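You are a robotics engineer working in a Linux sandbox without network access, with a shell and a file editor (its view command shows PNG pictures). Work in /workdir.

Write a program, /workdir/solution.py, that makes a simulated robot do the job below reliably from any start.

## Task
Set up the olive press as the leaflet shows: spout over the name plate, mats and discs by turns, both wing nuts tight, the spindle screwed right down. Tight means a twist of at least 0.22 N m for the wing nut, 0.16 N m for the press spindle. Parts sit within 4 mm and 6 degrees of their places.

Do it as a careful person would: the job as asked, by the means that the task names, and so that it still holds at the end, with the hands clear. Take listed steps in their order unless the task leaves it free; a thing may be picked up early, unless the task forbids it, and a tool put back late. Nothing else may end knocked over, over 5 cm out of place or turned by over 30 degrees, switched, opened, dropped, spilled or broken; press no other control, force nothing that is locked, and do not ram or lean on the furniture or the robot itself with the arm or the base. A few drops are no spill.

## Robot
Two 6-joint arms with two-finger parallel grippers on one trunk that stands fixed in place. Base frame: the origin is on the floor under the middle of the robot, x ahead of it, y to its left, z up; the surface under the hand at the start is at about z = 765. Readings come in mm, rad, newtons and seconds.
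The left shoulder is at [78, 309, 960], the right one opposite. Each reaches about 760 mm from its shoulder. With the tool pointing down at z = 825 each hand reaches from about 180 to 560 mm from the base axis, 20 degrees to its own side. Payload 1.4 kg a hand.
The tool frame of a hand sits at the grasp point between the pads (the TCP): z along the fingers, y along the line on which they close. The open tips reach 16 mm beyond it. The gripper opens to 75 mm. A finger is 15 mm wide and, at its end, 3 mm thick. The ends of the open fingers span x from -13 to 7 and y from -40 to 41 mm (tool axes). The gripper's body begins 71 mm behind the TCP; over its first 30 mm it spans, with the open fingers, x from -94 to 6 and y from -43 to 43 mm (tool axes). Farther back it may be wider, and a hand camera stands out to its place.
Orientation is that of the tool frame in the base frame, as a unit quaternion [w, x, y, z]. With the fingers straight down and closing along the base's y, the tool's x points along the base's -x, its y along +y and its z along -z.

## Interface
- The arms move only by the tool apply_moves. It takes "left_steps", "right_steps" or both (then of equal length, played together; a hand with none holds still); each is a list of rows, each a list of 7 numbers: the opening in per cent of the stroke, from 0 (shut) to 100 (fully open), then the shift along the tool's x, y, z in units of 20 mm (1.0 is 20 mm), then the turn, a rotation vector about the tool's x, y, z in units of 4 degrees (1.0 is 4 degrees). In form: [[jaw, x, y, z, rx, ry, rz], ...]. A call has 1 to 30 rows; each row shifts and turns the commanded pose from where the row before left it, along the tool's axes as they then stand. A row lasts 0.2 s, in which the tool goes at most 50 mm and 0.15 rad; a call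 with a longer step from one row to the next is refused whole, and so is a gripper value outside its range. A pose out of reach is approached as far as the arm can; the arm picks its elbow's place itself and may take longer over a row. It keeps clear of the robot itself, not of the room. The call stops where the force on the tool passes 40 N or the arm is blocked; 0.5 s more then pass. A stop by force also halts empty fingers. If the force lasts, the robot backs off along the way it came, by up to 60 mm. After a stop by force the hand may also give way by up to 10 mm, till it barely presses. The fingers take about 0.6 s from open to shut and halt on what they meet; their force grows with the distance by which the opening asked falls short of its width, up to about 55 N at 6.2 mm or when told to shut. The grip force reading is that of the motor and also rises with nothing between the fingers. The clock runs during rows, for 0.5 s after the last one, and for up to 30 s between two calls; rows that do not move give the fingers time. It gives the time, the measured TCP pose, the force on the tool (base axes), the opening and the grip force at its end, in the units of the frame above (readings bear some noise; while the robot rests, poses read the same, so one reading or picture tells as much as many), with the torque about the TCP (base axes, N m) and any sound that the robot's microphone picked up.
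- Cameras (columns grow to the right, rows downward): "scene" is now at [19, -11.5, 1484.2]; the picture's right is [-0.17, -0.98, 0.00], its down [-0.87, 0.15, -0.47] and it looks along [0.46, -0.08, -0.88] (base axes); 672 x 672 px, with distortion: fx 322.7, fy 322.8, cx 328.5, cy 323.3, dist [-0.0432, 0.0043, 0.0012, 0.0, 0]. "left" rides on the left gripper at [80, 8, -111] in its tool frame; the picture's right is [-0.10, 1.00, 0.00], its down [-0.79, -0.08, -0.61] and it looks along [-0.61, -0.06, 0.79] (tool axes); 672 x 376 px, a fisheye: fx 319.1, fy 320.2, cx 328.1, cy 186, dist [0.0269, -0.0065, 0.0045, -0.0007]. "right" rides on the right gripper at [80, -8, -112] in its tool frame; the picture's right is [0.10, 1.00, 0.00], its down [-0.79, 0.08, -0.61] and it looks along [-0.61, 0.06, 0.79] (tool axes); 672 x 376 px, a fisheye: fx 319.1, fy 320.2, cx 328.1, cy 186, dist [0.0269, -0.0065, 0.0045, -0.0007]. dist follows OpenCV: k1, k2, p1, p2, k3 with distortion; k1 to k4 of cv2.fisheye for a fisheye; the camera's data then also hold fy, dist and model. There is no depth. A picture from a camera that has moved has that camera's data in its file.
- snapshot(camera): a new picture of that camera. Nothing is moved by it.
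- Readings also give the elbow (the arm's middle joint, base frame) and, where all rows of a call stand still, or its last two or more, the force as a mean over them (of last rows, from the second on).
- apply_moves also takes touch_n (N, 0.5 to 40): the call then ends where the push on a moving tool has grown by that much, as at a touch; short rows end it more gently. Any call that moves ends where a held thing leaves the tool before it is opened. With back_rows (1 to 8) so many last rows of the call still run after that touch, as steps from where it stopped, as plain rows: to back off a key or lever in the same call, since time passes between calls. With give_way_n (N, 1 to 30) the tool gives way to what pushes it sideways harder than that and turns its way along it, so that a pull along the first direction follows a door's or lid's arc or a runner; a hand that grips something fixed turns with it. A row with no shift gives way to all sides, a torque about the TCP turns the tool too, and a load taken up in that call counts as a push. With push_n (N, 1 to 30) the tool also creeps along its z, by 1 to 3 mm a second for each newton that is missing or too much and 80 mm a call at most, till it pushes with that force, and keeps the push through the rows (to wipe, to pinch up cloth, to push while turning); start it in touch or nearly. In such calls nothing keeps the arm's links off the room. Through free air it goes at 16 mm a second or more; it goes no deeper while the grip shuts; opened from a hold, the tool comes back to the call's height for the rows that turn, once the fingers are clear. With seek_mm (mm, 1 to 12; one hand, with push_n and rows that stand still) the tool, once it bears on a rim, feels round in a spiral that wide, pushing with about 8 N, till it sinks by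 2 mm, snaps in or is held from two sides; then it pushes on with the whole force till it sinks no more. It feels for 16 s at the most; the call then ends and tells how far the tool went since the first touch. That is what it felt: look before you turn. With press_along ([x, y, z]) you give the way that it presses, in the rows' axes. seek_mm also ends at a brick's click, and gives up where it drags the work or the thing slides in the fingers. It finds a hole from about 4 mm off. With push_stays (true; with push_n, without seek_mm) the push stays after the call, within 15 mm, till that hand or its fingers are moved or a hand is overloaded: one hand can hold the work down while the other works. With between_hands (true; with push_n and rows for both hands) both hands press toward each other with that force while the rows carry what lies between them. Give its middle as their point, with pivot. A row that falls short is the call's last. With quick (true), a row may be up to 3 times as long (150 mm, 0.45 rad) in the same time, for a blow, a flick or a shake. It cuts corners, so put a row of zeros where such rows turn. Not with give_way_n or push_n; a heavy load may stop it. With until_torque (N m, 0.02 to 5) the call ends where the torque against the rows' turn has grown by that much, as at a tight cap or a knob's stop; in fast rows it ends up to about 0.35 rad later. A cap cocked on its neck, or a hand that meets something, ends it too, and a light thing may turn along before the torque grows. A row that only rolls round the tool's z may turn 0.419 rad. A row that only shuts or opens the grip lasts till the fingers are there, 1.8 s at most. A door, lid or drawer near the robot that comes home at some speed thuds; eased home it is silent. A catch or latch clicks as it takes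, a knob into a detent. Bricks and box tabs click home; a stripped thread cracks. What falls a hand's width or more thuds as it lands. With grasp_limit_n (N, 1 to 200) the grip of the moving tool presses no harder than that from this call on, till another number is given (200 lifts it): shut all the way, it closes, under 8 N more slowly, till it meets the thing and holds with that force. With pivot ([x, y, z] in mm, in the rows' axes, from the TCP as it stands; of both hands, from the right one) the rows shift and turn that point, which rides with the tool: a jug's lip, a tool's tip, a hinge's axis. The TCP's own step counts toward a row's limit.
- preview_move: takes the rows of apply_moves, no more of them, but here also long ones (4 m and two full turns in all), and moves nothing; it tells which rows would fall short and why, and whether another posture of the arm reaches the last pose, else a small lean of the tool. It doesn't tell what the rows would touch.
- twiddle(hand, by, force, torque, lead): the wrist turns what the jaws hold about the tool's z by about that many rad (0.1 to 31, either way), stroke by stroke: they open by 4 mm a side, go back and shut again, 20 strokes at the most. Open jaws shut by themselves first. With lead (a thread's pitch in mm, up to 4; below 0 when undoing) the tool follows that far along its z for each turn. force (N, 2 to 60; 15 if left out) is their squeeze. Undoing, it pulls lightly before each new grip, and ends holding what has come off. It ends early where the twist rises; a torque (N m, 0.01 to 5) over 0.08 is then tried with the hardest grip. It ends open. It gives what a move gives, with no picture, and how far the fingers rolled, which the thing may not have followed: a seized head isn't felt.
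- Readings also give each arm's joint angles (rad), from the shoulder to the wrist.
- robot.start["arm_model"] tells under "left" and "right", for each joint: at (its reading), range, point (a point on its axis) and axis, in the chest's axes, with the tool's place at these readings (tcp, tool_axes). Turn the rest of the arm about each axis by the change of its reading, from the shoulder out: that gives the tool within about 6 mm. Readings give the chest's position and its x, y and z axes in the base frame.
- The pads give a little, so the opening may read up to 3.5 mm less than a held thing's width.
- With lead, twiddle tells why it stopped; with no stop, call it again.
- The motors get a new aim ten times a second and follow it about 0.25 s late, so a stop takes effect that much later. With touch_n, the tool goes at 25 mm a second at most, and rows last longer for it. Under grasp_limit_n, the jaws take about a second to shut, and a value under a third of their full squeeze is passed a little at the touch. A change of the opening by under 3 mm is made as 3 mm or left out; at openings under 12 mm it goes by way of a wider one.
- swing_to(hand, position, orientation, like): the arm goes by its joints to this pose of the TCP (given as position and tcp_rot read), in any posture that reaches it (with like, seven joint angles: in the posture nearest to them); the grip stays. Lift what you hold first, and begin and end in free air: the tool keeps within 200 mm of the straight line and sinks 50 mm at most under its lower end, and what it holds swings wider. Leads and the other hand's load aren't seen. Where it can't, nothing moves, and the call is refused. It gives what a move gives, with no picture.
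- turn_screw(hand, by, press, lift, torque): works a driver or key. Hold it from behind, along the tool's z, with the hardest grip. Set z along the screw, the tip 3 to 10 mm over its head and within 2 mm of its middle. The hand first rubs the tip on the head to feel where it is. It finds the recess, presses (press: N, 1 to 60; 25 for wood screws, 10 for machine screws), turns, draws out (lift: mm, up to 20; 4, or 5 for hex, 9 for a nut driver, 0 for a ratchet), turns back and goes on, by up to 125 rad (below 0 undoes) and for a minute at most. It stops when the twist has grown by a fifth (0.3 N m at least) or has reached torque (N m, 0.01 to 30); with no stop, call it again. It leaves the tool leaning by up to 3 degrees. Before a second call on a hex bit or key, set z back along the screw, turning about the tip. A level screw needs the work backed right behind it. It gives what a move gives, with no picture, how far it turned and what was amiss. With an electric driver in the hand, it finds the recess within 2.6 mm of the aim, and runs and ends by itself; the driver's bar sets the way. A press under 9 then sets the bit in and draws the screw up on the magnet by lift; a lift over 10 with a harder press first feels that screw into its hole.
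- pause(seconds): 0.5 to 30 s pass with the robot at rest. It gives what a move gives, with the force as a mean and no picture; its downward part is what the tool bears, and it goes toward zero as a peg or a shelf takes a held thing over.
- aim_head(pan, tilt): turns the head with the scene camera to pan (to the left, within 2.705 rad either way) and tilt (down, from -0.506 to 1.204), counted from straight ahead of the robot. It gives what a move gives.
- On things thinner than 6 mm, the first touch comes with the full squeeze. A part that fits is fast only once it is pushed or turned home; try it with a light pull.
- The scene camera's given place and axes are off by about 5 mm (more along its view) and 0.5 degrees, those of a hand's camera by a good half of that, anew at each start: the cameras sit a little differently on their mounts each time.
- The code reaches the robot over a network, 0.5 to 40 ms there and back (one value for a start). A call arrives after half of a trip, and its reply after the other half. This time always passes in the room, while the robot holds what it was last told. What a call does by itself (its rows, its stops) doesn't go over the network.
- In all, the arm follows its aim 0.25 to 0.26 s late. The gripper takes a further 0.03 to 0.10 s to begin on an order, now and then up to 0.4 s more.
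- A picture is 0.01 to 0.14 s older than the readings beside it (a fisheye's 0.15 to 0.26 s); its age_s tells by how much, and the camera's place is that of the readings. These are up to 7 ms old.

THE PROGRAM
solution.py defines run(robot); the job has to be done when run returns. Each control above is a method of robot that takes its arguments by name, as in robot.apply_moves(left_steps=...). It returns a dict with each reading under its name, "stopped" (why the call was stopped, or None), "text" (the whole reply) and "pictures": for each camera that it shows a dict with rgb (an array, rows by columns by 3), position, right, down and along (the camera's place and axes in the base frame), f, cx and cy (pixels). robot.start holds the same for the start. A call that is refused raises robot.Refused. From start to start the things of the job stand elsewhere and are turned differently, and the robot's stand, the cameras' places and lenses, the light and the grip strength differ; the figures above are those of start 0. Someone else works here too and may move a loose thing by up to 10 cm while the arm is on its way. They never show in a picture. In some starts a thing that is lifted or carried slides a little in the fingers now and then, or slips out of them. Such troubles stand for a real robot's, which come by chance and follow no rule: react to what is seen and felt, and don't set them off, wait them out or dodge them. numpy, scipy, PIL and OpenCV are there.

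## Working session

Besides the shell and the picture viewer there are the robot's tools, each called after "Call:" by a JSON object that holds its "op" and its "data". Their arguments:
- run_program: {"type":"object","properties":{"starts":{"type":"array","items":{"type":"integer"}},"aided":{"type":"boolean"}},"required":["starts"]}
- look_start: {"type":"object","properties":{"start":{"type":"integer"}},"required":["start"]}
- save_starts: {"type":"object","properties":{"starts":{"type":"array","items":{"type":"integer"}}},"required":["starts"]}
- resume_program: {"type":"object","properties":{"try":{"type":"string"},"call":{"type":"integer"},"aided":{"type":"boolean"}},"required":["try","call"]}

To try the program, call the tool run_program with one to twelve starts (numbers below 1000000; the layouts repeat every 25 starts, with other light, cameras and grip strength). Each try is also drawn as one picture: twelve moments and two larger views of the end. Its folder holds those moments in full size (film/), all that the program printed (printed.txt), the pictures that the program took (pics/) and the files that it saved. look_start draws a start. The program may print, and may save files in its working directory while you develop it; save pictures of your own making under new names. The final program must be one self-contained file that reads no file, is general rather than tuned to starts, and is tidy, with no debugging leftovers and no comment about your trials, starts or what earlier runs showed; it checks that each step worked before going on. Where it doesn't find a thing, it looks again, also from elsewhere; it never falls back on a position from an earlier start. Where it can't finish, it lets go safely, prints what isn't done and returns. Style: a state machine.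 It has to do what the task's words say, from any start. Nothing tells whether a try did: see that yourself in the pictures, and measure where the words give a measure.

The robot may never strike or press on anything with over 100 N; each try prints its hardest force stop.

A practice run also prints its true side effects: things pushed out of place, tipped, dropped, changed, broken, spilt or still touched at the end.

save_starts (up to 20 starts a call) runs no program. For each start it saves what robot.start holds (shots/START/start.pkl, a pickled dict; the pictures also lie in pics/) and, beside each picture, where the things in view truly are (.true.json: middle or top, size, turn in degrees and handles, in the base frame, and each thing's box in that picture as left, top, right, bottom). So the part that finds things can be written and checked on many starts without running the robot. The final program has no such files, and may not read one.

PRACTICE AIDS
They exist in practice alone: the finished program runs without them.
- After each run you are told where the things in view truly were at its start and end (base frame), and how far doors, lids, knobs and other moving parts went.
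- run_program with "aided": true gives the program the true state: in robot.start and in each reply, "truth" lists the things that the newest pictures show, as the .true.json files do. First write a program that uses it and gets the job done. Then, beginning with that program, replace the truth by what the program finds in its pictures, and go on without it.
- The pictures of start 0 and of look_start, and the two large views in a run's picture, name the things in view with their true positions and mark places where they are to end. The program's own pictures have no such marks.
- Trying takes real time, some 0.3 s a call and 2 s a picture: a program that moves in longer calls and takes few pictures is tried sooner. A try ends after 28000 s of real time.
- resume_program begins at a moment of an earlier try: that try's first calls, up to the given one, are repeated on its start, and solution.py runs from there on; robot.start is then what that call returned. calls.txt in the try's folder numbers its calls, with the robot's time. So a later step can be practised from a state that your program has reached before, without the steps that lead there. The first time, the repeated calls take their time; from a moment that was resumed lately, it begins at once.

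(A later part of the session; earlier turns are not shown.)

```bash
cd /workdir; cat src/55_find.py src/60_plan.py src/65_moves.py
```

```text
# ------------------------------------------------------------------ finding things

LOOSE, PERCHED, SOCKETED = spread(6, 8, 10, 8), spread(3, 5, 6, 8), spread(1, 0.2, 1.5, 8)


def find_furniture(view):
    """The base, the trays and the leaflet in the head camera's picture, with their joint covariance."""
    maps, found = EdgeMaps(view), []
    for name, stances, count in (("base", headings(-90, 91, 6), 1), ("tray", headings(-135, 45, 4), 2),
                                 ("leaflet", headings(-45, 46, 3), 1)):
        pattern = Body(name, SHAPES[name], np.eye(4))
        tries = [pattern.copy(T) for T in maps.candidates(pattern, stances, tiles((200, -550), (790, 550), 300), 300, 9)]
        shares = {b: fit_one(view, b, spread(8, 6, 0.5, 3), found[:1], (6, 4, 3, 2))[0] for b in tries}
        for body in sorted(tries, key=lambda b: -shares[b]):
            same = [b for b in found if b.name == name]
            if shares[body] > 0.42 and len(same) < count and all(np.linalg.norm(body.p - b.p) > 230 for b in same):
                found.append(body)
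        if name != "leaflet" and sum(b.name == name for b in found) < count:
            return None
    for body in found:
        body.T = turned(yaw_of(body.T), [*body.p[:2], TABLE])
    cov = block_diag(spread(5, 7, 0.5, 0.5), *[spread(25, 0.05, 0.02, 4)] * len(found))
    return found, fit(view, found, cov, reaches=(6, 4, 3, 2))[2][6:, 6:] + block_diag(*[spread(1, 0.01, 0.01, 0.3)] * len(found))


class Search:
    """The pictures taken in search of missing parts; these may be as they were lost, or on perches on the press."""

    def __init__(self, world, lost, perches):
        self.world, self.lost, self.perches = world, lost, perches
        self.views, self.eyes, self.maps, self.leads = [], [], {}, {}
        middles = np.array([b.p[:2] for b in world.named("tray", "base")])
        self.bounds = middles.min(0) - (210, 250), middles.max(0) + (170, 250)
        self.ground = np.array(tiles(*self.bounds, 25))
        self.need = 0.1 + sum(np.exp(-np.sum((self.ground - b.p)[:, :2] ** 2, 1) / 140 ** 2) for b in lost or world.named("tray"))

    def covered(self, view):
        return view.shows(view.project(self.ground)) * np.clip(2.2 - np.linalg.norm(self.ground - view.T[:3, 3], axis=1) / 240, 0, 1)

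    def add(self, view):
        self.need *= 1 - 0.6 * self.covered(view)
        self.eyes.append(view.T[:3, 3])
        felt = np.vstack([view.tints(tray) for tray in self.world.named("tray")])
        if len(felt) > 10:
            view.felt = np.median(felt, 0)
            known = Outline(view, self.world.named("base"), self.world.named(*PARTS))
            cv2.polylines(view.free, np.int32(known.uv[:, None] + known.run[:, None] * [[-3], [3]] + 0.5), False, 0, 2)
            self.views.append(view)

    def overlooks(self, sample_view):
        """Arms and tool poses over and between the trays, those first that show the most ground still to be searched."""
        middles = np.array([b.p[:2] for b in self.world.named("tray")])
        view, found = copy.copy(sample_view), []
        for arm, spot, heading, pitch in itertools.product(
                self.world.arms, tiles(middles.min(0) - (230, 120), middles.max(0) + (70, 120), 50), (-30, 0, 30), (0, 20)):
            T = grasp(spot + 165 * UP, heading, pitch)
            view.T = T @ arm.mount
            if ease_of(*joints_for(arm.hand, T)) > 15 and all(np.linalg.norm(view.T[:3, 3] - eye) > 70 for eye in self.eyes):
                found.append((self.covered(view) @ self.need, arm, T))
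        return [(arm, T) for _, arm, T in sorted(found, key=lambda f: -f[0])]

    def leads_in(self, view, name):
        """Poses in which the view may show such a part, each with the evidence that it needs and its covariance."""
        if view not in self.maps:
            self.maps[view] = EdgeMaps(view)
        base, pattern, upright = self.world.named("base")[0], Body(name, SHAPES[name], np.eye(4)), PARTS[name].rests[0]
        centres = [c + (FELT + 3) * UP for c in tiles(*self.bounds, 130)] + list(apply(base.T, [(0, y, BASE_TOP) for y in (-50, 50)]))
        centres = [c for c in centres if np.linalg.norm(c - view.T[:3, 3]) < 450
                   and view.shows(view.project(np.array(tiles(c[:2] - 65, c[:2] + 65, 30)))).mean() > 0.15]
        for rest in PARTS[name].rests:
            stances = headings(0, rest.period, rest.step, rest.T)
            for T in self.maps[view].candidates(pattern, stances, centres, 130, 6, lambda b: self.colour_share(b, [view]) > 0.2):
                yield T, rest.evidence, LOOSE
        yield from ((b.T, upright.evidence, LOOSE) for b in self.lost if b.name == name)
        stands = [(apply(b.T, b.shape.sockets[name]), 2.5, SOCKETED) for b in self.world.named("tray") if name in b.shape.sockets]
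        for foot, evidence, cov in stands + [(foot, upright.evidence, PERCHED) for foot in self.perches.get(name, ())]:
            stances = [pattern.copy(moved(T, foot)) for T in headings(0, upright.period, 10)]
            yield likeliest([view], stances, self.world.bodies).T, evidence, cov

    def colour_share(self, body, views):
        tint = np.array(PARTS[body.name].tint)
        tints = np.vstack([view.tints(body, self.world.bodies) - view.felt for view in views])
        return np.sum(np.linalg.norm((tints - tint[:2]) / tint[2:], axis=1) < 1) / (len(tints) + 5)

    def weigh(self, body, first, needed, cov):
        """Fits a lead in all views near it; gives its merit, over 1 if it is sure, and its covariance."""
        others = self.world.bodies
        views = sorted((v for v in self.views if v is first or np.linalg.norm(body.p - v.T[:3, 3]) < 520),
                       key=lambda v: (v is not first) * np.linalg.norm(body.p - v.T[:3, 3]))
        for view in views:
            trial = body.copy()
            share, amount, after = fit_one(view, trial, cov + spread(0.5, 0.2, 0.3, 0.3), others, (8, 5, 3, 2))
            if share > 0.25 and amount > 8:
                body.T, cov = trial.T, after
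            elif view is first:
                return 0.0, cov
        share, amount = np.array([fit_one(v, body.copy(), spread(0.7, 0.7, 1, 1), others, (2,))[:2] for v in views]).T
        colour = self.colour_share(body, views)
        evidence = (share - 0.3) @ amount * min(colour + 0.2, 0.7) * (colour > 0.25)
        return min(evidence / needed, max(10 * share @ amount / (amount.sum() + 3) - 3, 0) ** 4), cov

    def find(self, name, count, least):
        """Adds up to so many parts of this kind, of at least this merit, to the world."""
        found = []
        for view in self.views if count else ():
            if (view, name) not in self.leads:
                self.leads[view, name] = list(self.leads_in(view, name))
            for T, needed, cov in self.leads[view, name]:
                body = Body(name, SHAPES[name], T)
                found.append((*self.weigh(body, view, needed, cov), body))
        for merit, cov, body in sorted(found, key=lambda f: -f[0]):
            others = self.world.bodies
            if count and merit > least and Room(others).bears(body):
                if name == "pan":
                    retwist(self.views, body, 180, others, reluctance=0.0)
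                if name == "beam":
                    body.T = likeliest(self.views, [body.copy(body.T @ tipped(0, a, 10)) for a in range(0, 360, 15)], others).T
                self.world.add(body, cov + spread(0.7, 0.3, 1, 2))
                count -= 1


# ------------------------------------------------------------------ planning

class Room:
    """Things to keep clear of."""

    def __init__(self, bodies):
        self.bodies = [(b.shape, inv(b.T)) for b in bodies]
        self.beads = np.vstack([np.c_[apply(b.T, b.shape.beads[:, :3]), b.shape.beads[:, 3]] for b in bodies])
        corners = [apply(b.T, b.shape.beads[:, :3]) for b in bodies]
        self.bounds = [(c.min(0) - 40, c.max(0) + 40) for c in corners]

    def distances(self, pts, radius=0.0):
        gap = np.minimum(pts[:, 2] - TABLE, 30.0 + radius)
        for (shape, back), (lo, hi) in zip(self.bodies, self.bounds):
            near = np.all((pts > lo) & (pts < hi), 1)
            if near.any():
                gap[near] = np.minimum(gap[near], shape.distance(apply(back, pts[near])))
        return gap - radius

    def distance(self, pts, radius=0.0):
        return self.distances(pts, radius).min()

    def hand_gap(self, T, opening):
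        hull = hull_at(round(opening))
        local = (self.beads[:, :3] - T[:3, 3]) @ T[:3, :3]
        near = (local[:, 2] < 50) & (np.abs(local[:, 1]) < 95) & (np.abs(local[:, 0]) < 135)
        return min(self.distance(apply(T, hull.corners)), np.min(hull.distance(local[near]) - self.beads[near, 3], initial=30.0))

    def load_gap(self, shape, T):
        local = (self.beads[:, :3] - T[:3, 3]) @ T[:3, :3]
        near = np.all((local > shape.beads[:, :3].min(0) - 35) & (local < shape.beads[:, :3].max(0) + 35), 1)
        return min(self.distance(apply(T, shape.beads[:, :3]), shape.beads[:, 3]),
                   np.min(shape.distance(local[near]) - self.beads[near, 3], initial=30.0))

    def bears(self, body):
        """Whether a body may rest as it lies: not inside anything, but on something."""
        return np.mean(self.distances(body.core) < 0) < 0.25 and self.load_gap(body.shape, raised(body.T, -8)) < 1

    def gap(self, arm, q):
        """The least distance from the arm at these joint angles, with its load, to anything."""
        T, points = arm.true_pose(q), arm_frames(arm.hand, q)[1]
        links = np.array([points[3], points[4], 0.7 * points[3] + 0.3 * points[2]])
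        gap = min(self.hand_gap(T, arm.opening), self.distance(links, 38.0))
        return min(gap, self.load_gap(arm.held.shape, T @ arm.grip)) if arm.held else gap


def route(arm, room, goal):
    """Legs of joint angles that take the arm to the goal pose with room to spare."""
    ends = [(arm.goal, arm.aim), (arm.joints(goal)[0], goal)]
    floors = [min(room.gap(arm, q), 6.0) - 1.0 for q, _ in ends]

    def clear(postures, most):
        for q in postures:
            p = arm.true_pose(q)[:3, 3]
            wanted = min(most, *[f + 0.2 * max(np.linalg.norm(p - T[:3, 3]) - 70, 0) for f, (_, T) in zip(floors, ends)])
            if room.gap(arm, q) < wanted:
                return False
        return True

    def between(a, b):
        steps = np.linspace(0, 1, int(np.abs((b - a) * [550, 500, 400, 250, 200, 150]).max() / 14) + 3)[1:-1]
        return (a + s * (b - a) for s in sorted(steps, key=lambda s: (s * 7.3) % 1))

    def exits(q, T, most):
        found = [[q]]
        for way in [UP] + [unit([np.cos(a), np.sin(a), rise]) for rise in (1.5, 0.5) for a in np.radians([180, 140, 220, 100, 260])]:
            leg = [q]
            for k in range(1, 17):
                step, spare = arm.joints(pose(T[:3, :3], T[:3, 3] + 15 * k * way))
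                if ease_of(step, spare) < -2.5 * (k < 4) or not clear([step], most):
                    break
                leg = leg + [step]
                if k in (3, 6, 9, 12, 16):
                    found.append(leg)
        return found

    for most in (22.0, 10.0):
        if clear(between(ends[0][0], ends[1][0]), most):
            return [arm.goal], ends[1][0], []
        pairs = sorted(itertools.product(*[exits(q, T, most) for q, T in ends]), key=lambda pair: len(pair[0]) + len(pair[1]))
        for out, back in pairs:
            if clear(between(out[-1], back[-1]), most):
                return out, back[-1], back[-2::-1]
    raise Setback("no free way for the " + arm.hand + " arm")


def sweep(a, b):
    """Joint angles from a to b, slow at both ends."""
    s = np.linspace(0, 1, int(np.abs(b - a).max() * 13) + 3)[1:]
    return list(a + (s - 0.1 * np.sin(2 * np.pi * s))[:, None] * (b - a))


def travel(arm, room, goal):
    out, over, back = route(arm, room, goal)
    postures = out[1:] + sweep(out[-1], over) + back
    arm.trim = np.zeros(6)
    arm.follow(postures + postures[-1:])


def vantages(arm, room, target, eyes):
    """Tool poses with the camera at the workable ones of these places and the target beside or below the fingers."""
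    for eye in eyes:
        best = (0.0, None)
        for heading, pitch in itertools.product(range(-90, 91, 10), (0, 10, 20, 30, 40)):
            R = grasp((0, 0, 0), heading, pitch)[:3, :3]
            T = pose(R, eye - R @ arm.mount[:3, 3])
            x, y, z = unit(apply(inv(T @ arm.mount), target))
            across, below = np.degrees(np.arctan2([abs(x), -y], z))
            freedom = min(max(across - 28, below - 6), 50 - across, 27 - below, below + 12)
            if freedom > 2 and ease_of(*joints_for(arm.hand, T)) > 8:
                q, spare = arm.joints(T)
                score = min(freedom, 9) + 0.2 * min(ease_of(q, spare), 25)
                if score > best[0] and ease_of(q, spare) > 0 and room.gap(arm, q) > 25:
                    best = (score, T)
        if best[1] is not None:
            yield best[1]


def around(target, bearing, rise, distance):
    bearing, rise = np.radians([bearing, rise])
    return target + distance * np.array([np.cos(bearing) * np.cos(rise), np.sin(bearing) * np.cos(rise), np.sin(rise)])


# ------------------------------------------------------------------ choosing arms and grips

STAND_OFF, HOVER, FIRST_TURN = 40.0, 12.0, 60


class Hold(collections.namedtuple("Hold", "arm grip turn opening way")):
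    """How a part is taken, and the way, in the tool's axes, by which the open fingers leave it."""

    def back(self, T, distance=STAND_OFF):
        return T @ pose(p=distance * self.way)


def effort(arm, tools):
    """The cost of tool poses near the arm's limits or like those at which something went wrong."""
    ease = ease_of(*arm.joints(tools))
    wariness = sum(6 * np.exp(-np.sum((tools - T) ** 2 @ [12, 12, 12, 70.0 ** -2], -1)) for T in arm.mishaps)
    return np.where(ease > 1, np.maximum(24 - ease, 0) ** 2 / 45 + wariness, np.inf)


def tightness(gap):
    return np.where(gap > 0.2, 0.5 * np.maximum(4 - gap, 0) ** 2, np.inf)


class Berth:
    """A pose in which a part lies or is to lie, and the cost there of each arm, grip and equal turn of the part."""

    def __init__(self, arms, room, body, grips, turns, rises, swing=0):
        self.arms, self.room, self.body, self.grips, self.turns, self.rises = arms, room, body, grips, turns, rises
        held = turns @ np.array([grip.T for grip in grips])[:, None]
        self.tools = raised(body.T @ held, rises[0])
        self.stations = [raised(body.T @ held, dz) for dz in np.linspace(*rises, 4)[1:]]
        self.stations += [body.T @ turn @ held for turn in headings(-swing, 0, 20)]
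        lowest = self.tools[..., 2, 3] + np.array([(T[:, 2, :3] @ hull_at(round(grip.width) + 8).corners.T).min(1)
                                                   for T, grip in zip(self.tools, grips)])
        self.floor = tightness(lowest - TABLE)
        common = np.array([grip.cost for grip in grips])[:, None] + 12 * self.tools[..., 2, 1] ** 2 + self.floor
        self.cost = np.array([effort(arm, np.array([self.tools, *self.stations[2:]])).max(0) + common for arm in arms])
        self.holds = {}

    def check(self, index):
        """Adds to one cost what nearness to other things costs; tells whether that was known already."""
        if index in self.holds:
            return True
        arm, grip, turn, T = self.arms[index[0]], self.grips[index[1]], self.turns[index[2]], self.tools[index[1:]]
        carried = min(self.room.hand_gap(station[index[1:]], grip.width) for station in [self.tools, *self.stations])
        part = Room([self.body.copy(T @ inv(grip.T))])
        best = (np.inf, None)
        ways = (unit(T[2, :3] * [1, 0, 1]), 0.0), (-UP, 0.5)
        for (way, detour), (spare, risk) in itertools.product(ways, ((16, 0.0), (8, 1.0))):
            hold = Hold(arm, grip, turn, min(grip.width + spare, STROKE), way)
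            backs = [hold.back(T, d) for d in (0, 8, 20, STAND_OFF)]
            if tightness(carried) + detour + risk < best[0] and effort(arm, backs[-1]) < np.inf:
                cost = tightness(min(carried, *[self.room.hand_gap(back, hold.opening) for back in backs])) + detour + risk
                if cost < best[0] and min(part.hand_gap(back, hold.opening) for back in backs) > 0.2:
                    best = (cost, hold)
        self.cost[index] += best[0] - self.floor[index[1:]] - 1.0
        self.holds[index] = best[1]
        return False


def cheapest_chain(berths, legs):
    """The cost and the legs of the best way to take a part from the first berth to the second, by way of others."""
    table = np.array([berth.cost.min(2).ravel() for berth in berths])
    while True:
        reached, came = np.r_[0.0, np.full(len(berths) - 1, np.inf)], {}
        for _ in range(legs):
            lifted = reached[:, None] + table
            total = lifted.min(0) + table + 12.0
            for i in np.flatnonzero(total.min(1) < reached - 1e-6):
                k = total[i].argmin()
                reached[i], came[i] = total[i, k], (lifted[:, k].argmin(), k)
        chain, known, i = [], True, 1
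        while i in came:
            source, k = came[i]
            leg = []
            for j in (source, i):
                a, g = divmod(k, len(berths[j].grips))
                index = (a, g, berths[j].cost[a, g].argmin())
                known &= berths[j].check(index)
                table[j, k] = berths[j].cost[a, g].min()
                leg.append((berths[j], berths[j].holds[index]))
            chain, i = [leg] + chain, source
        if known:
            return reached[1], chain


def free_spots(world, room):
    """Places between the trays and on them that lie farthest from everything."""
    rims = np.vstack([apply(b.T, b.shape.beads[:, :3])[:, :2] for b in world.named("tray", "base")])
    spots = np.array(tiles(rims.min(0), rims.max(0), 15))
    spots = spots[Delaunay(rims).find_simplex(spots[:, None, :2] + [(-40, 0), (40, 0), (0, -40), (0, 40)]).min(1) >= 0]
    clearance = np.array([np.linalg.norm(room.beads[:, :2] - spot[:2], axis=1).min() for spot in spots])
    for _ in range(3):
        spot = spots[clearance.argmax()]
        clearance[np.linalg.norm(spots - spot, axis=1) < 50] = 0
        yield spot + FELT * UP * (room.distance(spot[None] + 4 * UP) < 0)


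def lift_height(room, body):
    return next((dz for dz in range(25, 110, 5) if room.load_gap(body.shape, raised(body.T, dz)) > 10), 110)


def plan_move(world, body, seat=None, rises=None):
    """The cost of bringing a part to its seat, or without one to a free spot, and the legs of the way."""
    part, arms = PARTS[body.name], world.arms
    room = Room(world.others(body))
    grips = part.grips + ([Grip(inv(body.local), body.holder.opening + 2)] if body.holder else [])
    start = Berth(arms, room, body, grips, part.turns, (0, lift_height(room, body)))
    if body.holder:
        index = (arms.index(body.holder), len(grips) - 1, 0)
        start.cost[:] = np.inf
        start.cost[index], start.holds[index] = 0.0, None

    def relays():
        stays = [body.copy(moved(T, spot)) for spot in free_spots(world, room) for rest in part.rests if rest.steady
                 for T in headings(0, rest.period, 20, rest.T)]
        return [Berth(arms, room, stay, grips, part.turns, (0, 30)) for stay in stays if room.load_gap(stay.shape, raised(stay.T, 6)) > 4]

    if seat is None:
        return min((cheapest_chain([start, relay], 1) for relay in relays()), key=lambda plan: plan[0], default=(np.inf, []))
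    threaded = body.name in THREADS
    goal = Berth(arms, room, body.copy(seat), grips, ROUND if threaded else part.turns, rises, FIRST_TURN * threaded)
    cost, chain = cheapest_chain([start, goal], 1)
    return (cost, chain) if cost < 30 else cheapest_chain([start, goal, *relays()], 3)


def plan_stroke(berth, yaw, handicap):
    """The holds at both ends of the longest clockwise stroke for a nut or the spindle, and its angle."""
    steps = len(ROUND)
    firsts = [int(np.ceil(np.degrees(yaw) / 10)) + half for half in (0, steps // 2)]
    order = (np.array(firsts)[:, None] - np.arange(16)) % steps
    extra = np.array([[handicap(arm, grip) for grip in berth.grips] for arm in berth.arms])
    while True:
        mean = np.cumsum(berth.cost[:, :, order], 3) / np.arange(1, 17)
        worth = 10.0 * np.arange(16) - 6 * mean - extra[:, :, None, None] - np.where(np.arange(16) < 3, np.inf, 0)
        a, g, half, n = np.unravel_index(worth.argmax(), worth.shape)
        if worth.max() == -np.inf:
            raise Setback("no hold to turn the %s by" % berth.body.name)
        if all([berth.check((a, g, i)) for i in order[half, :n + 1]]):
            first, last = (berth.holds[a, g, order[half, i]] for i in (0, n))
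            return first._replace(turn=TWOFOLD[half]), last, 10 * n - (-np.degrees(yaw)) % 10
```

```bash
cd /workdir; cat src/70_skills.py src/80_job.py
```

```text
# ------------------------------------------------------------------ what the hands do

def close_on(hold, T, squeeze):
    """Takes the open fingers from their stand-off to the tool pose T and shuts them on the part."""
    arm = hold.arm
    arm.settle(hold.back(T, 18), within=1.2, tries=2)
    arm.line(T, 4.0, shake=0.6)
    if np.linalg.norm(arm.miss(T)) > 1.5:
        arm.settle(T, within=1.2, tries=2)
    if np.linalg.norm(arm.miss(T)) > 4.5:
        raise Setback("something is in the fingers' way")
    arm.set_jaws(0, grasp_limit_n=squeeze)
    if not hold.grip.width - 6 < arm.opening < hold.grip.width + 3:
        raise Setback("the fingers shut to %.0f mm, not %.0f" % (arm.opening, hold.grip.width))


def pose_in_fingers(arm, body, grip):
    """The part's pose on the tool once the pads have centred it and turned it square to them."""
    x = difference(inv(arm.T) @ body.T @ grip.T, np.eye(4))
    return nudged(np.eye(4), x * [1, 0, 1, 0, 1, 0]) @ inv(grip.T)


def let_go(hold):
    arm = hold.arm
    arm.jaw = float(hold.opening)
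    arm.relax()
    arm.follow([arm.goal] * 4)
    if arm.opening < hold.opening - 4:
        arm.follow([arm.goal] * 4)
    arm.trace(list(itertools.takewhile(arm.reaches, [hold.back(arm.aim, d) for d in np.arange(5, STAND_OFF + 1, 5)])))


def wind(arm, axis, degrees, lead, step=5.0, **how):
    """Takes the tool clockwise round an upright axis and down along the thread."""
    start = moved(arm.aim, -axis)
    angles = np.linspace(0, degrees, int(abs(degrees) / step) + 2)[1:]
    arm.trace([turned(-np.radians(a), axis - UP * lead * a / 360) @ start for a in angles], **how)


def lower_into(arm, seated, mouth):
    """Lowers the held part from a mouth, given as a shift from the tool pose at its seat; tells whether it went down."""
    depth = mouth[2]
    for sunk in [3.0, *np.arange(7.0, depth - 2, 9.0), max(depth + 1, 7.0)]:
        shift = np.r_[mouth[:2] * np.clip((11 - sunk) / 8, 0, 1), depth - sunk]
        arm.line(moved(seated, shift), 3.0, shake=0.6)
        if arm.miss(seated)[2] - max(shift[2], 0) > 3.3:
            arm.line(moved(seated, shift - 2 * UP), shake=1.0)
            if arm.miss(seated)[2] - max(shift[2], 0) > 3.3:
                return False
    return True


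def start_thread(arm, lead):
    """Turns the held nut or spindle onto its thread; tells by a light pull whether it has caught."""
    wind(arm, arm.held.p, FIRST_TURN, lead, press=2.0, shake=0.6)
    arm.relax()
    before = arm.aim
    arm.line(raised(before, 13), 3.0, shake=1.0)
    caught = arm.miss(before)[2] < 5.5
    if caught:
        arm.line(before)
    return caught


def tighten(arm, axis, degrees, torque):
    """Turns on with the hardest grip; tells whether, within that angle, the twist was reached or began to pry the jaws open."""
    arm.set_jaws(0, grasp_limit_n=200)
    shut = arm.opening
    while arm.torque[2] < (0.75 * torque if arm.opening > shut + 1 else torque):
        if degrees < 1:
            return False
        step = min(np.clip(20 * (torque - arm.torque[2]), 2, 6), degrees)
        wind(arm, axis, step, 0, 2.0)
        degrees -= step
    return True


# ------------------------------------------------------------------ the state machine

class Job:
    """Each state is a method that does one thing, checks it and returns the next state."""

    def __init__(self, robot):
        right, left = Arm(robot, "right"), Arm(robot, "left")
        right.other, left.other = left, right
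        self.robot, self.world = robot, World([right, left])
        self.base, self.fitted = None, []
        self.part = self.hold = self.release = self.target = self.search = self.view = self.errand = None
        self.astray, self.snug, self.strokes, self.sweep = True, False, 0, 0.0
        self.troubles = 0

    def run(self):
        state = self.survey
        while state:
            try:
                state = state()
            except (Setback, self.robot.Refused) as trouble:
                print("Setback with the %s: %s." % (self.step.name, trouble))
                self.troubles += 1
                state = self.recover if self.troubles < 14 else self.finish

    # -------------------------------------------------------------- what the states share

    @property
    def step(self):
        return STEPS[len(self.fitted)]

    @property
    def seat(self):
        return self.base.T @ pose(p=(0, self.step.y, self.step.z))

    @property
    def receiver(self):
        return next(b for b in (self.base, *self.fitted) if b.name == self.step.onto)

    @property
    def mouth(self):
        """Where the part's foot enters, as a shift from its seat."""
        return apply(self.receiver.T, (0, self.step.y, self.step.mouth)) - self.seat[:3, 3]

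    @property
    def unscrewed(self):
        """How far the nut or the spindle has still to go down."""
        return self.part.p[2] - self.seat[2, 3] + THREADS[self.part.name].length

    def loose(self, *names):
        return [b for b in self.world.named(*names) if b not in self.fitted]

    def missing(self, name):
        return sum(step.name == name for step in STEPS) - len(self.world.named(name))

    def room(self, arm, reserved=()):
        """What the arm keeps clear of, with the other arm as it stands and at the tool poses reserved for it."""
        postures = [arm.other.q] + [arm.other.joints(T)[0] for T in reserved]
        return Room([b for b in self.world.bodies if b.holder is not arm] + [b for q in postures for b in arm.other.bulk(q)])

    def park(self, arm):
        T = pose(DOWN_POSE, shoulder(arm.hand) * [1, 1.55, 1] + [195, 0, 30])
        if np.linalg.norm(arm.aim[:3, 3] - T[:3, 3]) > 40:
            travel(arm, self.room(arm), T)

    def go(self, arm, T):
        self.errand = arm, T
        self.park(arm.other)
        travel(arm, self.room(arm), T)

    def look(self, arm, twist=0):
        doubtful = [b for b in [self.part] + [self.receiver] * (self.step.onto == "pin") if b in self.world.bodies]
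        self.view = self.world.look(arm, doubtful, twist)
        if any(self.view.refutes(b, 80) for b in self.world.named("tray", "base")):
            self.astray = True
            raise Setback("the base or a tray is not where it was")
        return self.view

    def plan(self, body):
        return plan_move(self.world, body, self.seat, (self.step.drop, self.mouth[2] + HOVER))

    def lose(self, body):
        """Forgets where a part is and begins a search round its last place."""
        if body.holder:
            self.world.detach(body.holder, np.eye(6))
        self.world.remove(body)
        self.seek([body])

    def seek(self, lost=()):
        self.search = Search(self.world, lost, {self.step.name: [self.seat[:3, 3] + share * self.mouth for share in (0, 1)]})

    def watch(self, arm, slip=1.0):
        """Finds how the part lies in the fingers now."""
        body = arm.held
        if arm.opening < self.hold.grip.width - 8:
            raise Setback("it has slipped out of the fingers")
        for size in (slip, 4.0):
            self.world.loosen(body, slippage(arm.grip, size))
            if not self.look(arm, PARTS[body.name].twist).refutes(body, 30):
                break

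    def call_helper(self, helper, reserved=()):
        """Sets the idle arm's camera to look at the mouth from the side, if there is room for it."""
        target, side, room = self.seat[:3, 3] + self.mouth, np.sign(shoulder(helper.hand)[1]), self.room(helper, reserved)
        sight = unit((target - (helper.other.T @ helper.other.mount)[:3, 3]) * [1, 1, 0])
        eyes = [around(target, side * bearing, rise, distance)
                for distance in (250, 300, 350) for bearing in range(100, 180, 15) for rise in (20, 30, 42)]
        eyes.sort(key=lambda eye: np.linalg.norm(eye - target) + 0.3 * eye[2] + 300 * (unit((eye - target) * [1, 1, 0]) @ sight) ** 2)
        helper.set_jaws(STROKE)
        for T in itertools.islice(vantages(helper, room, target, eyes), 1):
            travel(helper, self.room(helper), T)

    def accept(self, body):
        self.fitted.append(body)
        self.strokes = self.troubles = 0
        for arm in self.world.arms:
            arm.mishaps.clear()

    def unsettle(self):
        """Allows for what handling may have shifted on the press; the pin leans freely in the pan's hole."""
        self.world.loosen(self.base, spread(0.3, 0, 0, 0.2))
        for body, step in zip(self.fitted, STEPS):
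            self.world.loosen(body, spread(0.7, 0.2, 0.4, 0.4))
            if body.name == "pin":
                body.T = raised(self.fitted[0].T, step.z - STEPS[0].z)
                self.world.add(body, spread(0.6, 0.3, 5, 1))

    def study(self, arm, tray):
        """Learns the arm's errors, and which tray this is, from two pictures that also serve the search."""
        side, views = np.sign(shoulder(arm.hand)[1]), []
        for x, y, z, heading in ((-170, 30, 170, 0), (-30, 70, 165, -15)):
            self.go(arm, grasp(tray.p + (x, side * y, z), side * heading, 0))
            views.append(self.world.look(arm))
        best = likeliest(views, [Body("tray", shape, tray.T @ turn) for shape in TRAYS for turn in TWOFOLD], [])
        tray.shape, tray.T, self.view = best.shape, best.T, views[1]
        self.world.absorb(arm, views[1], [tray])
        fit(views[0], [tray.copy()], block_diag(spread(2, 2, 0.5, 0.5), FIXED))
        return views

    # -------------------------------------------------------------- states

    def survey(self):
        """Finds the base, the trays and the leaflet, and has each arm study its tray."""
        world = self.world
        for arm in world.arms:
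            self.park(arm)
        for pan, tilt in ((-0.12, 1.05), (0.15, 0.9), (-0.4, 1.2)):
            self.robot.aim_head(pan=pan, tilt=tilt)
            found = find_furniture(View(self.robot.snapshot(camera="scene")["pictures"]["scene"]))
            if found:
                break
        else:
            raise Setback("the base and the trays are not in view")
        for body in world.bodies:
            if not body.holder:
                world.remove(body)
        world.add_all(*found)
        trays = sorted(world.named("tray"), key=lambda b: b.p[1])
        views = [view for arm, tray in zip(world.arms, trays) for view in self.study(arm, tray)]
        before, self.base, self.astray = self.base, world.named("base")[0], False
        for body in self.fitted + [self.part] * bool(self.strokes):
            body.T = self.base.T @ inv(before.T) @ body.T
            world.add(body, spread(2, 0.5, 1, 2))
        self.seek()
        for view in views:
            self.search.add(view)
        return self.choose

    def choose(self):
        """Decides what comes next."""
        if len(self.fitted) == len(STEPS):
            return self.finish
        if self.astray:
            return self.survey
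        if self.search:
            return self.locate
        if self.strokes:
            return self.reach
        if self.part and self.part.holder:
            return self.carry
        if not self.loose(self.step.name):
            self.seek()
            return self.locate
        (_, legs), self.part = min(((self.plan(b), b) for b in self.loose(self.step.name)), key=lambda choice: choice[0][0])
        if not legs:
            self.lose(self.part)
            raise Setback("no grip takes it to its seat")
        self.hold = legs[0][0][1]
        return self.pick

    def locate(self):
        """Looks for the missing parts in the pictures so far, and takes one more from elsewhere."""
        for name in PARTS:
            self.search.find(name, self.missing(name), max(1, (self.troubles - 1) * (name == self.step.name)))
        if not any(map(self.missing, PARTS)) or len(self.search.eyes) > 11:
            self.search.find(self.step.name, int(not self.loose(self.step.name)), 0.05)
            self.search = None
            self.astray = not self.loose(self.step.name)
            if self.astray:
                raise Setback("it is nowhere to be seen")
            return self.choose
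        for arm, T in self.search.overlooks(self.view):
            if not arm.held and Room(self.world.bodies).hand_gap(T, STROKE) > 25:
                self.go(arm, T)
                arm.set_jaws(STROKE)
                self.search.add(self.look(arm))
                return self.locate
        self.astray = True
        raise Setback("no place is left to look from")

    def pick(self):
        """Checks that the part still lies there, takes it and lifts it clear."""
        body, hold, arm, part = self.part, self.hold, self.hold.arm, PARTS[self.part.name]
        body.T = body.T @ hold.turn
        planned = body.T @ hold.grip.T
        arm.set_jaws(hold.opening)
        self.go(arm, hold.back(planned))
        self.world.loosen(body, spread(2, 0.4, 1, 3))
        if not self.look(arm).confirms(body):
            self.lose(body)
            raise Setback("it is not where it was")
        x = difference(body.T @ hold.grip.T, planned)
        if np.linalg.norm(x[:3]) > 5 or np.degrees(np.linalg.norm(x[3:])) > 9:
            raise Setback("it lies otherwise than it seemed")
        rise = lift_height(Room(self.world.others(body)), body)
        close_on(hold, body.T @ hold.grip.T, part.squeeze)
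        grip = pose_in_fingers(arm, body, hold.grip)
        self.world.attach(body, arm, grip, slippage(grip, 0.5))
        arm.weight = part.weight
        arm.relax()
        arm.line(raised(arm.aim, rise), 4.0, shake=0.3)
        self.watch(arm, 1.5)
        return self.carry

    def carry(self):
        """Brings the held part over its seat, or over a free spot where it can be gripped anew."""
        arm = self.part.holder
        _, legs = self.plan(self.part)
        legs = legs or plan_move(self.world, self.part)[1]
        if not legs:
            raise Setback("it cannot be put anywhere as it is held")
        berth, self.hold = legs[0][1]
        self.target = berth.body.T @ self.hold.turn
        self.go(arm, raised(self.target, berth.rises[1]) @ inv(arm.grip))
        return self.fit if np.linalg.norm(berth.body.p - self.seat[:3, 3]) < 15 else self.set_down

    def set_down(self):
        arm = self.part.holder
        self.watch(arm, 1.0)
        arm.line(raised(self.target, -1) @ inv(arm.grip), 3.0, shake=0.6)
        self.world.detach(arm, spread(2, 1.5, 4, 5))
        let_go(self.hold)
        if not self.look(arm).confirms(self.part):
            self.lose(self.part)
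        return self.choose

    def fit(self):
        """Lines the part up with both cameras, lowers it onto its seat and lets it go."""
        body, arm, step = self.part, self.part.holder, self.step
        ends = [self.target @ turn @ inv(arm.grip) for turn in headings(-FIRST_TURN * (body.name in THREADS), 1, 30)]
        self.call_helper(arm.other, ends + [self.hold.back(T) for T in ends])
        for attempt in range(8):
            self.unsettle()
            self.watch(arm, 1.0)
            self.look(arm.other)
            seated = raised(self.seat, step.drop) @ self.hold.turn @ inv(arm.grip)
            mouth = self.mouth - step.drop * UP + rot_z(2.4 * attempt) @ [0.5 * np.sqrt(max(attempt - 1, 0)), 0, 0]
            arm.line(moved(seated, mouth + 8 * UP))
            arm.settle(moved(seated, mouth + 3.5 * UP), 0.5)
            if lower_into(arm, seated, mouth) and (body.name not in THREADS or start_thread(arm, THREADS[body.name].lead)):
                self.world.detach(arm, spread(1.5, 2, 2, 2))
                body.T = raised(body.T, -step.drop)
                let_go(self.hold)
                return self.inspect
            arm.relax()
            arm.line(raised(arm.aim, mouth[2] + 9 - arm.miss(seated)[2]), 4.0)
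            arm.line(moved(seated, mouth + 9 * UP), shake=0.6)
        raise Setback("it does not go onto the " + step.onto)

    def inspect(self):
        """Measures how the part sits."""
        body, arm = self.part, self.hold.arm
        self.unsettle()
        if body.name == "pin":
            body.T = self.seat
            self.world.add(body, spread(1, 1.5, 6, 1))
        views = [self.look(a, PARTS[body.name].twist) for a in (arm.other, arm)]
        if not any(view.confirms(body) for view in views):
            self.lose(body)
            raise Setback("it is not on its seat")
        if body.name in THREADS:
            self.strokes, self.snug = 1, False
            return self.choose
        off = inv(self.seat) @ body.T
        shift = np.linalg.norm(off[:3, 3] * [1, 1, 0.8])
        turn = max(abs(np.degrees(yaw_of(off))) * (body.name == "pan"), tilt_of(off) * (0.3 if body.name == "pin" else 0.7))
        if shift > 3.2 or turn > 4:
            raise Setback("it sits %.1f mm and %.1f degrees off" % (shift, turn))
        self.accept(body)
        return self.choose

    def reach(self):
        """Chooses the next stroke for the nut or the spindle, and checks from there how it stands on its thread."""
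        body, thread, world = self.part, THREADS[self.part.name], self.world
        body.T = turned(yaw_of(body.T), [*self.seat[:2, 3], body.p[2]])
        berth = Berth(world.arms, Room(world.others(body)), body.copy(turned(0, self.seat[:3, 3] - thread.length * UP)),
                      thread.grips, ROUND, (max(self.unscrewed - 3, 0), max(self.unscrewed, 0) + 2))
        busy = self.hold.arm
        self.hold, self.release, self.sweep = plan_stroke(
            berth, yaw_of(body.T), lambda arm, grip: 40 * (arm is not busy) + 200 * (self.snug and not grip.firm))
        arm = self.hold.arm
        body.T = planned = body.T @ self.hold.turn
        arm.set_jaws(self.hold.opening)
        self.go(arm, self.hold.back(planned @ self.hold.grip.T))
        world.loosen(body, spread(0.4, 0.6, 0.3, 5))
        if not any(self.look(arm, degrees).confirms(body) for degrees in (24, 88)):
            world.loosen(body, spread(1, 2, 1, 5))
            self.call_helper(arm.other)
            if not self.look(arm.other, 88).confirms(body):
                self.strokes = 0
                self.lose(body)
                raise Setback("it does not show on its thread")
        self.strokes += 1
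        if self.strokes > 70:
            raise Setback("it does not come tight")
        behind = np.degrees(wrap(yaw_of(body.T) - yaw_of(planned)))
        self.sweep += behind
        return self.screw if abs(behind) < 10 else self.reach

    def screw(self):
        """Gives the nut or the spindle one stroke, and tightens it once it has come down."""
        body, thread, arm = self.part, THREADS[self.part.name], self.hold.arm
        body.T = turned(yaw_of(body.T), [*self.seat[:2, 3], body.p[2]])
        self.park(arm.other)
        close_on(self.hold, body.T @ self.hold.grip.T, 22)
        arm.relax()
        before, self.snug = arm.T, True
        with contextlib.suppress(Interrupted):
            wind(arm, body.p, self.sweep, thread.lead, until_torque=0.2)
            self.snug = False
        rest = self.sweep + np.degrees(yaw_of(arm.T @ inv(before)))
        tight = self.snug and self.hold.grip.firm and tighten(arm, body.p, rest, thread.torque)
        gone = yaw_of(arm.T @ inv(before))
        body.T = raised(body.T @ turned(gone), thread.lead * gone / (2 * np.pi))
        let_go(self.release if rest < self.sweep / 2 else self.hold)
        if tight and self.unscrewed > 3:
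            raise Setback("it is tight %.0f mm before it is down" % self.unscrewed)
        if tight:
            self.accept(body)
        return self.choose

    def recover(self):
        """Opens the fingers unless they hold a part, and notes where things keep going wrong."""
        if self.errand and self.troubles > 1:
            self.errand[0].mishaps.append(self.errand[1])
        for arm in self.world.arms:
            if arm.held and arm.opening < self.hold.grip.width - 8:
                self.lose(arm.held)
            if not arm.held and arm.jaw == 0:
                arm.set_jaws(min(max(arm.opening + 10, self.hold.opening), STROKE))
        if self.troubles % 3 == 0 and self.part in self.loose(self.step.name) and not (self.part.holder or self.strokes):
            self.lose(self.part)
        return self.choose

    def finish(self):
        """Puts down what is held, takes the hands clear and tells what is left undone."""
        for arm in self.world.arms:
            with contextlib.suppress(Setback, self.robot.Refused):
                for _, (berth, self.hold) in plan_move(self.world, arm.held)[1] if arm.held else ():
                    self.target = berth.body.T @ self.hold.turn
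                    self.go(arm, raised(self.target, 30) @ inv(arm.grip))
                    self.set_down()
            with contextlib.suppress(Setback, self.robot.Refused):
                arm.set_jaws(max(arm.jaw, min(arm.opening + 10, STROKE)))
                if arm.held:
                    self.lose(arm.held)
                self.park(arm)
        undone = [step.name for step in STEPS[len(self.fitted):]]
        print("Not done: %s." % ", ".join(undone) if undone else "The press is set up.")


def run(robot):
    Job(robot).run()
```

```bash
cd /workdir; cat tmp/harness.py; cat tools/b.py; ls runs
```

```text
# ===== DEV HARNESS =====
import pickle, time, traceback, io, base64, zlib, sys
np.set_printoptions(precision=1,suppress=True,linewidth=190)
U6=np.array([1,1,1,57.3,57.3,57.3])
NAMES={'press part tray':'tray','olive press base':'base','oil pan':'pan','centre pin':'pin','steel disc':'disc','filled olive mat':'mat','pressing block':'block','cross beam':'beam','wing nut':'nut','press spindle':'spindle'}
G_=globals()
class Rec:
    def __init__(s,r): s.r=r; s.start=r.start; s.Refused=r.Refused; s.log=[]; s.last=r.start; s.n=0; s.truth=None; s.trace=open('trace.txt','w',buffering=1)
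    def apply_moves(s,**k):
        if s.n>=G_.get('LAST',1e9): raise Halt
        s.n+=1; s.last=L=s.r.apply_moves(**k); h='left' if 'left_steps' in k else 'right'
        s.trace.write('%d %s %s rows%d %s pos%s open %.1f grip %.0f F%s tz %.2f\n'%(s.n,h[0],'<'.join(f.name for f in traceback.extract_stack()[-3:-8:-1] if f.name not in('follow','trace','w','run')),len(k[h+'_steps']),{a:b for a,b in k.items() if 'steps' not in a} or '',L[h+'_position'],L[h+'_opening'],L[h+'_gripper_force'],L[h+'_wrist_force'],L[h+'_ft_torque'][2]))
        if L['stopped']: print('  STOP',s.n,L['stopped'][:130])
        if G_.get('TEXT'): s.trace.write(L['text'][:600]+'\n')
        for l in L['text'].split('\n'):
            if 'sound' in l or 'heard' in l: print('  SOUND',s.n,l)
        return L
    def aim_head(s,**k): s.n+=1; return s.r.aim_head(**k)
    def snapshot(s,camera):
        r=s.r.snapshot(camera=camera); s.n+=1; s.truth=r.get('truth'); p=dict(r['pictures'][camera]); p['rgb']=cv2.imencode('.webp',np.asarray(p['rgb'],np.uint8),[cv2.IMWRITE_WEBP_QUALITY,101 if LOSSLESS else 95])[1]
        s.log.append(dict(pic=p,cam=camera,n=s.n,truth=s.truth)); return r
LOSSLESS=True
def table_():
    d={id(v):('g',k) for k,v in G_.items() if isinstance(v,(type,Shape)) and getattr(v,'__module__',None) in(Body.__module__,Grip.__module__)}
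    d.update({id(v):('s',k) for k,v in SHAPES.items()}); d.update({id(v):('t',k) for k,v in enumerate(TRAYS)}); return d
def freeze(job):
    tb=table_()
    class P(pickle.Pickler):
        def persistent_id(s,o): return ('r',0) if o is job.robot else ('n',0) if isinstance(o,View) else tb.get(id(o))
    f=io.BytesIO(); P(f).dump(job.__dict__); return zlib.compress(f.getvalue())
def thaw(blob,robot):
    class U(pickle.Unpickler):
        def persistent_load(s,i): return robot if i[0]=='r' else None if i[0]=='n' else {'g':G_,'s':SHAPES,'t':TRAYS}[i[0]][i[1]]
    job=Job.__new__(Job); job.__dict__.update(U(io.BytesIO(zlib.decompress(blob))).load()); a,b=job.world.arms; a.other,b.other=b,a
    for x in(a,b): x.__dict__.setdefault("mishaps",[])
    job.__dict__.setdefault("errand",None); job.troubles=0; return job
class Halt(BaseException): pass
def halt(): raise Halt
def truth_of(R,b,base=None):
    T=[t for t in R.truth or [] if NAMES.get(t['name'])==b.name]
    if not T: return ''
    t=min(T,key=lambda t:np.linalg.norm(t['centre']-b.p)); return 'TRUE %s z%s y%d t%d'%(t['centre'][:2],t['foot_top_z'][0],t['yaw'],t['tilt'])
def at(b): return '%s y%.0f t%.1f'%(b.p,np.degrees(yaw_of(b.T)),tilt_of(b.T))
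def instrument(R,states):
    t0=time.time()
    def wrap_(owner,name,after=None,before=None):
        f=getattr(owner,name) if owner else G_[name]
        def w(*a,**k):
            c=before(*a) if before else None
            r=f(*a,**k)
            if after: after(r,c,*a)
            return r
        w.__name__=name
        setattr(owner,name,w) if owner else G_.__setitem__(name,w)
    for n in('survey','choose','locate','pick','carry','set_down','fit','inspect','reach','screw','recover','finish'):
        def before(job,n=n):
            if not job.search: states[R.n,n]=freeze(job)
            if len(job.fitted)>=G_.get('UNTIL',99) or (G_.get('SURVEY') and n=='choose' and not job.search): raise Halt
            if n in('choose','reach'): return
            x=''
            if n in('pick','fit','set_down','screw'):
                h=job.hold; T=job.part.T@h.turn@h.grip.T if n=='pick' else h.arm.T; z=T[:3,2]; x='%s w%d o%d p%.0f h%.0f'%(h.arm.hand,h.grip.width,h.opening,np.degrees(np.arccos(-z[2])),np.degrees(np.arctan2(z[1],z[0])))
            print('%d %ds %s %s %s'%(R.n,time.time()-t0,n.upper(),job.step.name if len(job.fitted)<len(STEPS) else '',x))
        wrap_(Job,n,before=before)
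    def looked(v,c,W,arm,*a):
        R.log[-1].update(T=v.T,tool=arm.T,free=np.packbits(v.free),bodies=[(b.name,b.T) for b in W.bodies],seen=[(b.name,*s) for b,s in v.seen.items()])
        b=R.job.part; f=lambda b:'%s %.2f/%d'%(b.name,*v.seen.get(b,(0,0)))
        bad=' LOW '+','.join(f(x) for x in v.seen if v.refutes(x,25)) if any(v.refutes(x,25) for x in v.seen) else ''
        if len(R.job.fitted)<len(STEPS) and R.job.step.onto=='pin' and v.seen.get(R.job.receiver): bad=' '+f(R.job.receiver)+' %s'%R.job.mouth[:2]+bad
        if b and b in W.bodies and c is not None: print('  [%d]%s %s d%s %s %s%s'%(len(R.log)-1,arm.hand[0],f(b),'%.1f/%.1f'%tuple(np.linalg.norm((difference(b.T,c)*U6).reshape(2,3),axis=1)),at(b),truth_of(R,b),bad))
        else: print('  [%d]%s'%(len(R.log)-1,arm.hand[0]),*[f(x) for x in W.named('tray','base')],bad)
    wrap_(World,'look',looked,lambda W,*a:R.job.part.T if R.job.part else None)
    wrap_(Search,'find',lambda r,c,S,*a:[print('  found',b.name,at(b)) for b in S.world.bodies[c:]],lambda S,*a:len(S.world.bodies))
    wrap_(None,'close_on',lambda r,c,h,T,s:print('  closed %.1f miss %s'%(h.arm.opening,h.arm.miss(T))))
    wrap_(None,'lower_into',lambda r,c,arm,S,m:print('  lower',r,'mouth',m,'from',c,'to',arm.miss(S)),lambda arm,S,m:arm.miss(moved(S,m)))
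    wrap_(Arm,'settle',lambda r,c,arm,T,*a:a and print('  settle',R.n-c,end=''),lambda *a:R.n)
    wrap_(None,'start_thread',lambda r,c,arm,*a:(print('  thread',r,at(arm.held)),G_.get('HALT') and halt()))
    wrap_(None,'wind',lambda r,c,arm,ax,d,*a:print('  wind %s %.0f tz %.2f open %.1f'%(arm.hand[0],d,arm.torque[2],arm.opening)))
def run(robot):
    if 'ONLY' in G_: ALL=STEPS; Job.missing=lambda s,n:sum(t.name==n for t in ALL)-len(s.world.named(n)); G_['STEPS']=tuple(STEPS[i] for i in ONLY)
    R=Rec(robot); states={}; instrument(R,states); out=sys.stdout
    with open('log.txt','w',buffering=1) as f, contextlib.redirect_stdout(f):
        try:
            if 'BLOB' in G_:
                R.job=job=thaw(base64.b64decode(BLOB),R); R.n=RESUME[0]; job.view=job.world.arms[0].view() if 0 else View(VIEWPIC(robot)); first=[getattr(job,RESUME[1])]; sv=job.survey
                job.survey=lambda:(job.__dict__.pop('survey'),first[0])[1]
            else: R.job=job=Job(R)
            job.run()
        except Halt: pass
        except Exception: traceback.print_exc(file=f)
    [pickle.dump(R.log[i:i+60],open('log%03d.pkl'%i,'wb')) for i in range(0,len(R.log),60)]; pickle.dump(states,open('states.pkl','wb'))
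def VIEWPIC(robot): return dict(rgb=np.zeros((376,672,3)),f=319,cx=328,cy=186,model='fisheye',dist=[.027,0,0,0],right=[1,0,0],down=[0,1,0],along=[0,0,1],position=[0,0,0])
# b.py [final] [UNTIL=n] [SURVEY=1] [RUN call [state]] : build solution.py
import sys,glob,pickle,base64
A=sys.argv[1:]; s=''.join(open(f).read() for f in sorted(glob.glob('/workdir/src/*.py')))
if 'final' not in A:
    s+=open('/workdir/tmp/harness.py').read()+''.join(a+'\n' for a in A if '=' in a); A=[a for a in A if '=' not in a]
    if A:
        d=sorted(glob.glob('/workdir/runs/*%s*/'%A[0]))[-1]; S=pickle.load(open(d+'states.pkl','rb')); k=[k for k in S if k[0]==int(A[1]) and (len(A)<3 or k[1]==A[2])][0]
        s+='RESUME=%r\nBLOB=%r\n'%(k,base64.b64encode(S[k]).decode()); print(d,k)
compile(s,'s','exec'); open('/workdir/solution.py','w').write(s)
003_start16
004_start0
005_start0
006_start0
007_start0
007_start1
008_start0
009_start0
009_start1
009_start16
009_start3
010_start1
011_start1
012_start10
013_start10
014_start10
015_start10
016_start10
017_start10
018_start10
019_start25
019_start26
019_start28
019_start29
019_start30
019_start36
019_start37
019_start38
019_start41
019_start44
019_start45
019_start46
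020_start10
021_start10
022_start10
022_start2
023_start10
024_start10
025_start50
025_start53
025_start54
025_start55
025_start56
025_start61
025_start62
025_start63
025_start66
025_start67
025_start69
025_start71
026_start75
026_start79
026_start81
026_start89
026_start92
026_start95
026_start96
026_start97
027_start75
027_start79
027_start81
027_start89
027_start92
027_start96
028_start100
028_start103
028_start104
028_start105
028_start106
028_start111
028_start113
028_start116
028_start117
028_start120
028_start121
028_start124
029_start104
030_start104
```

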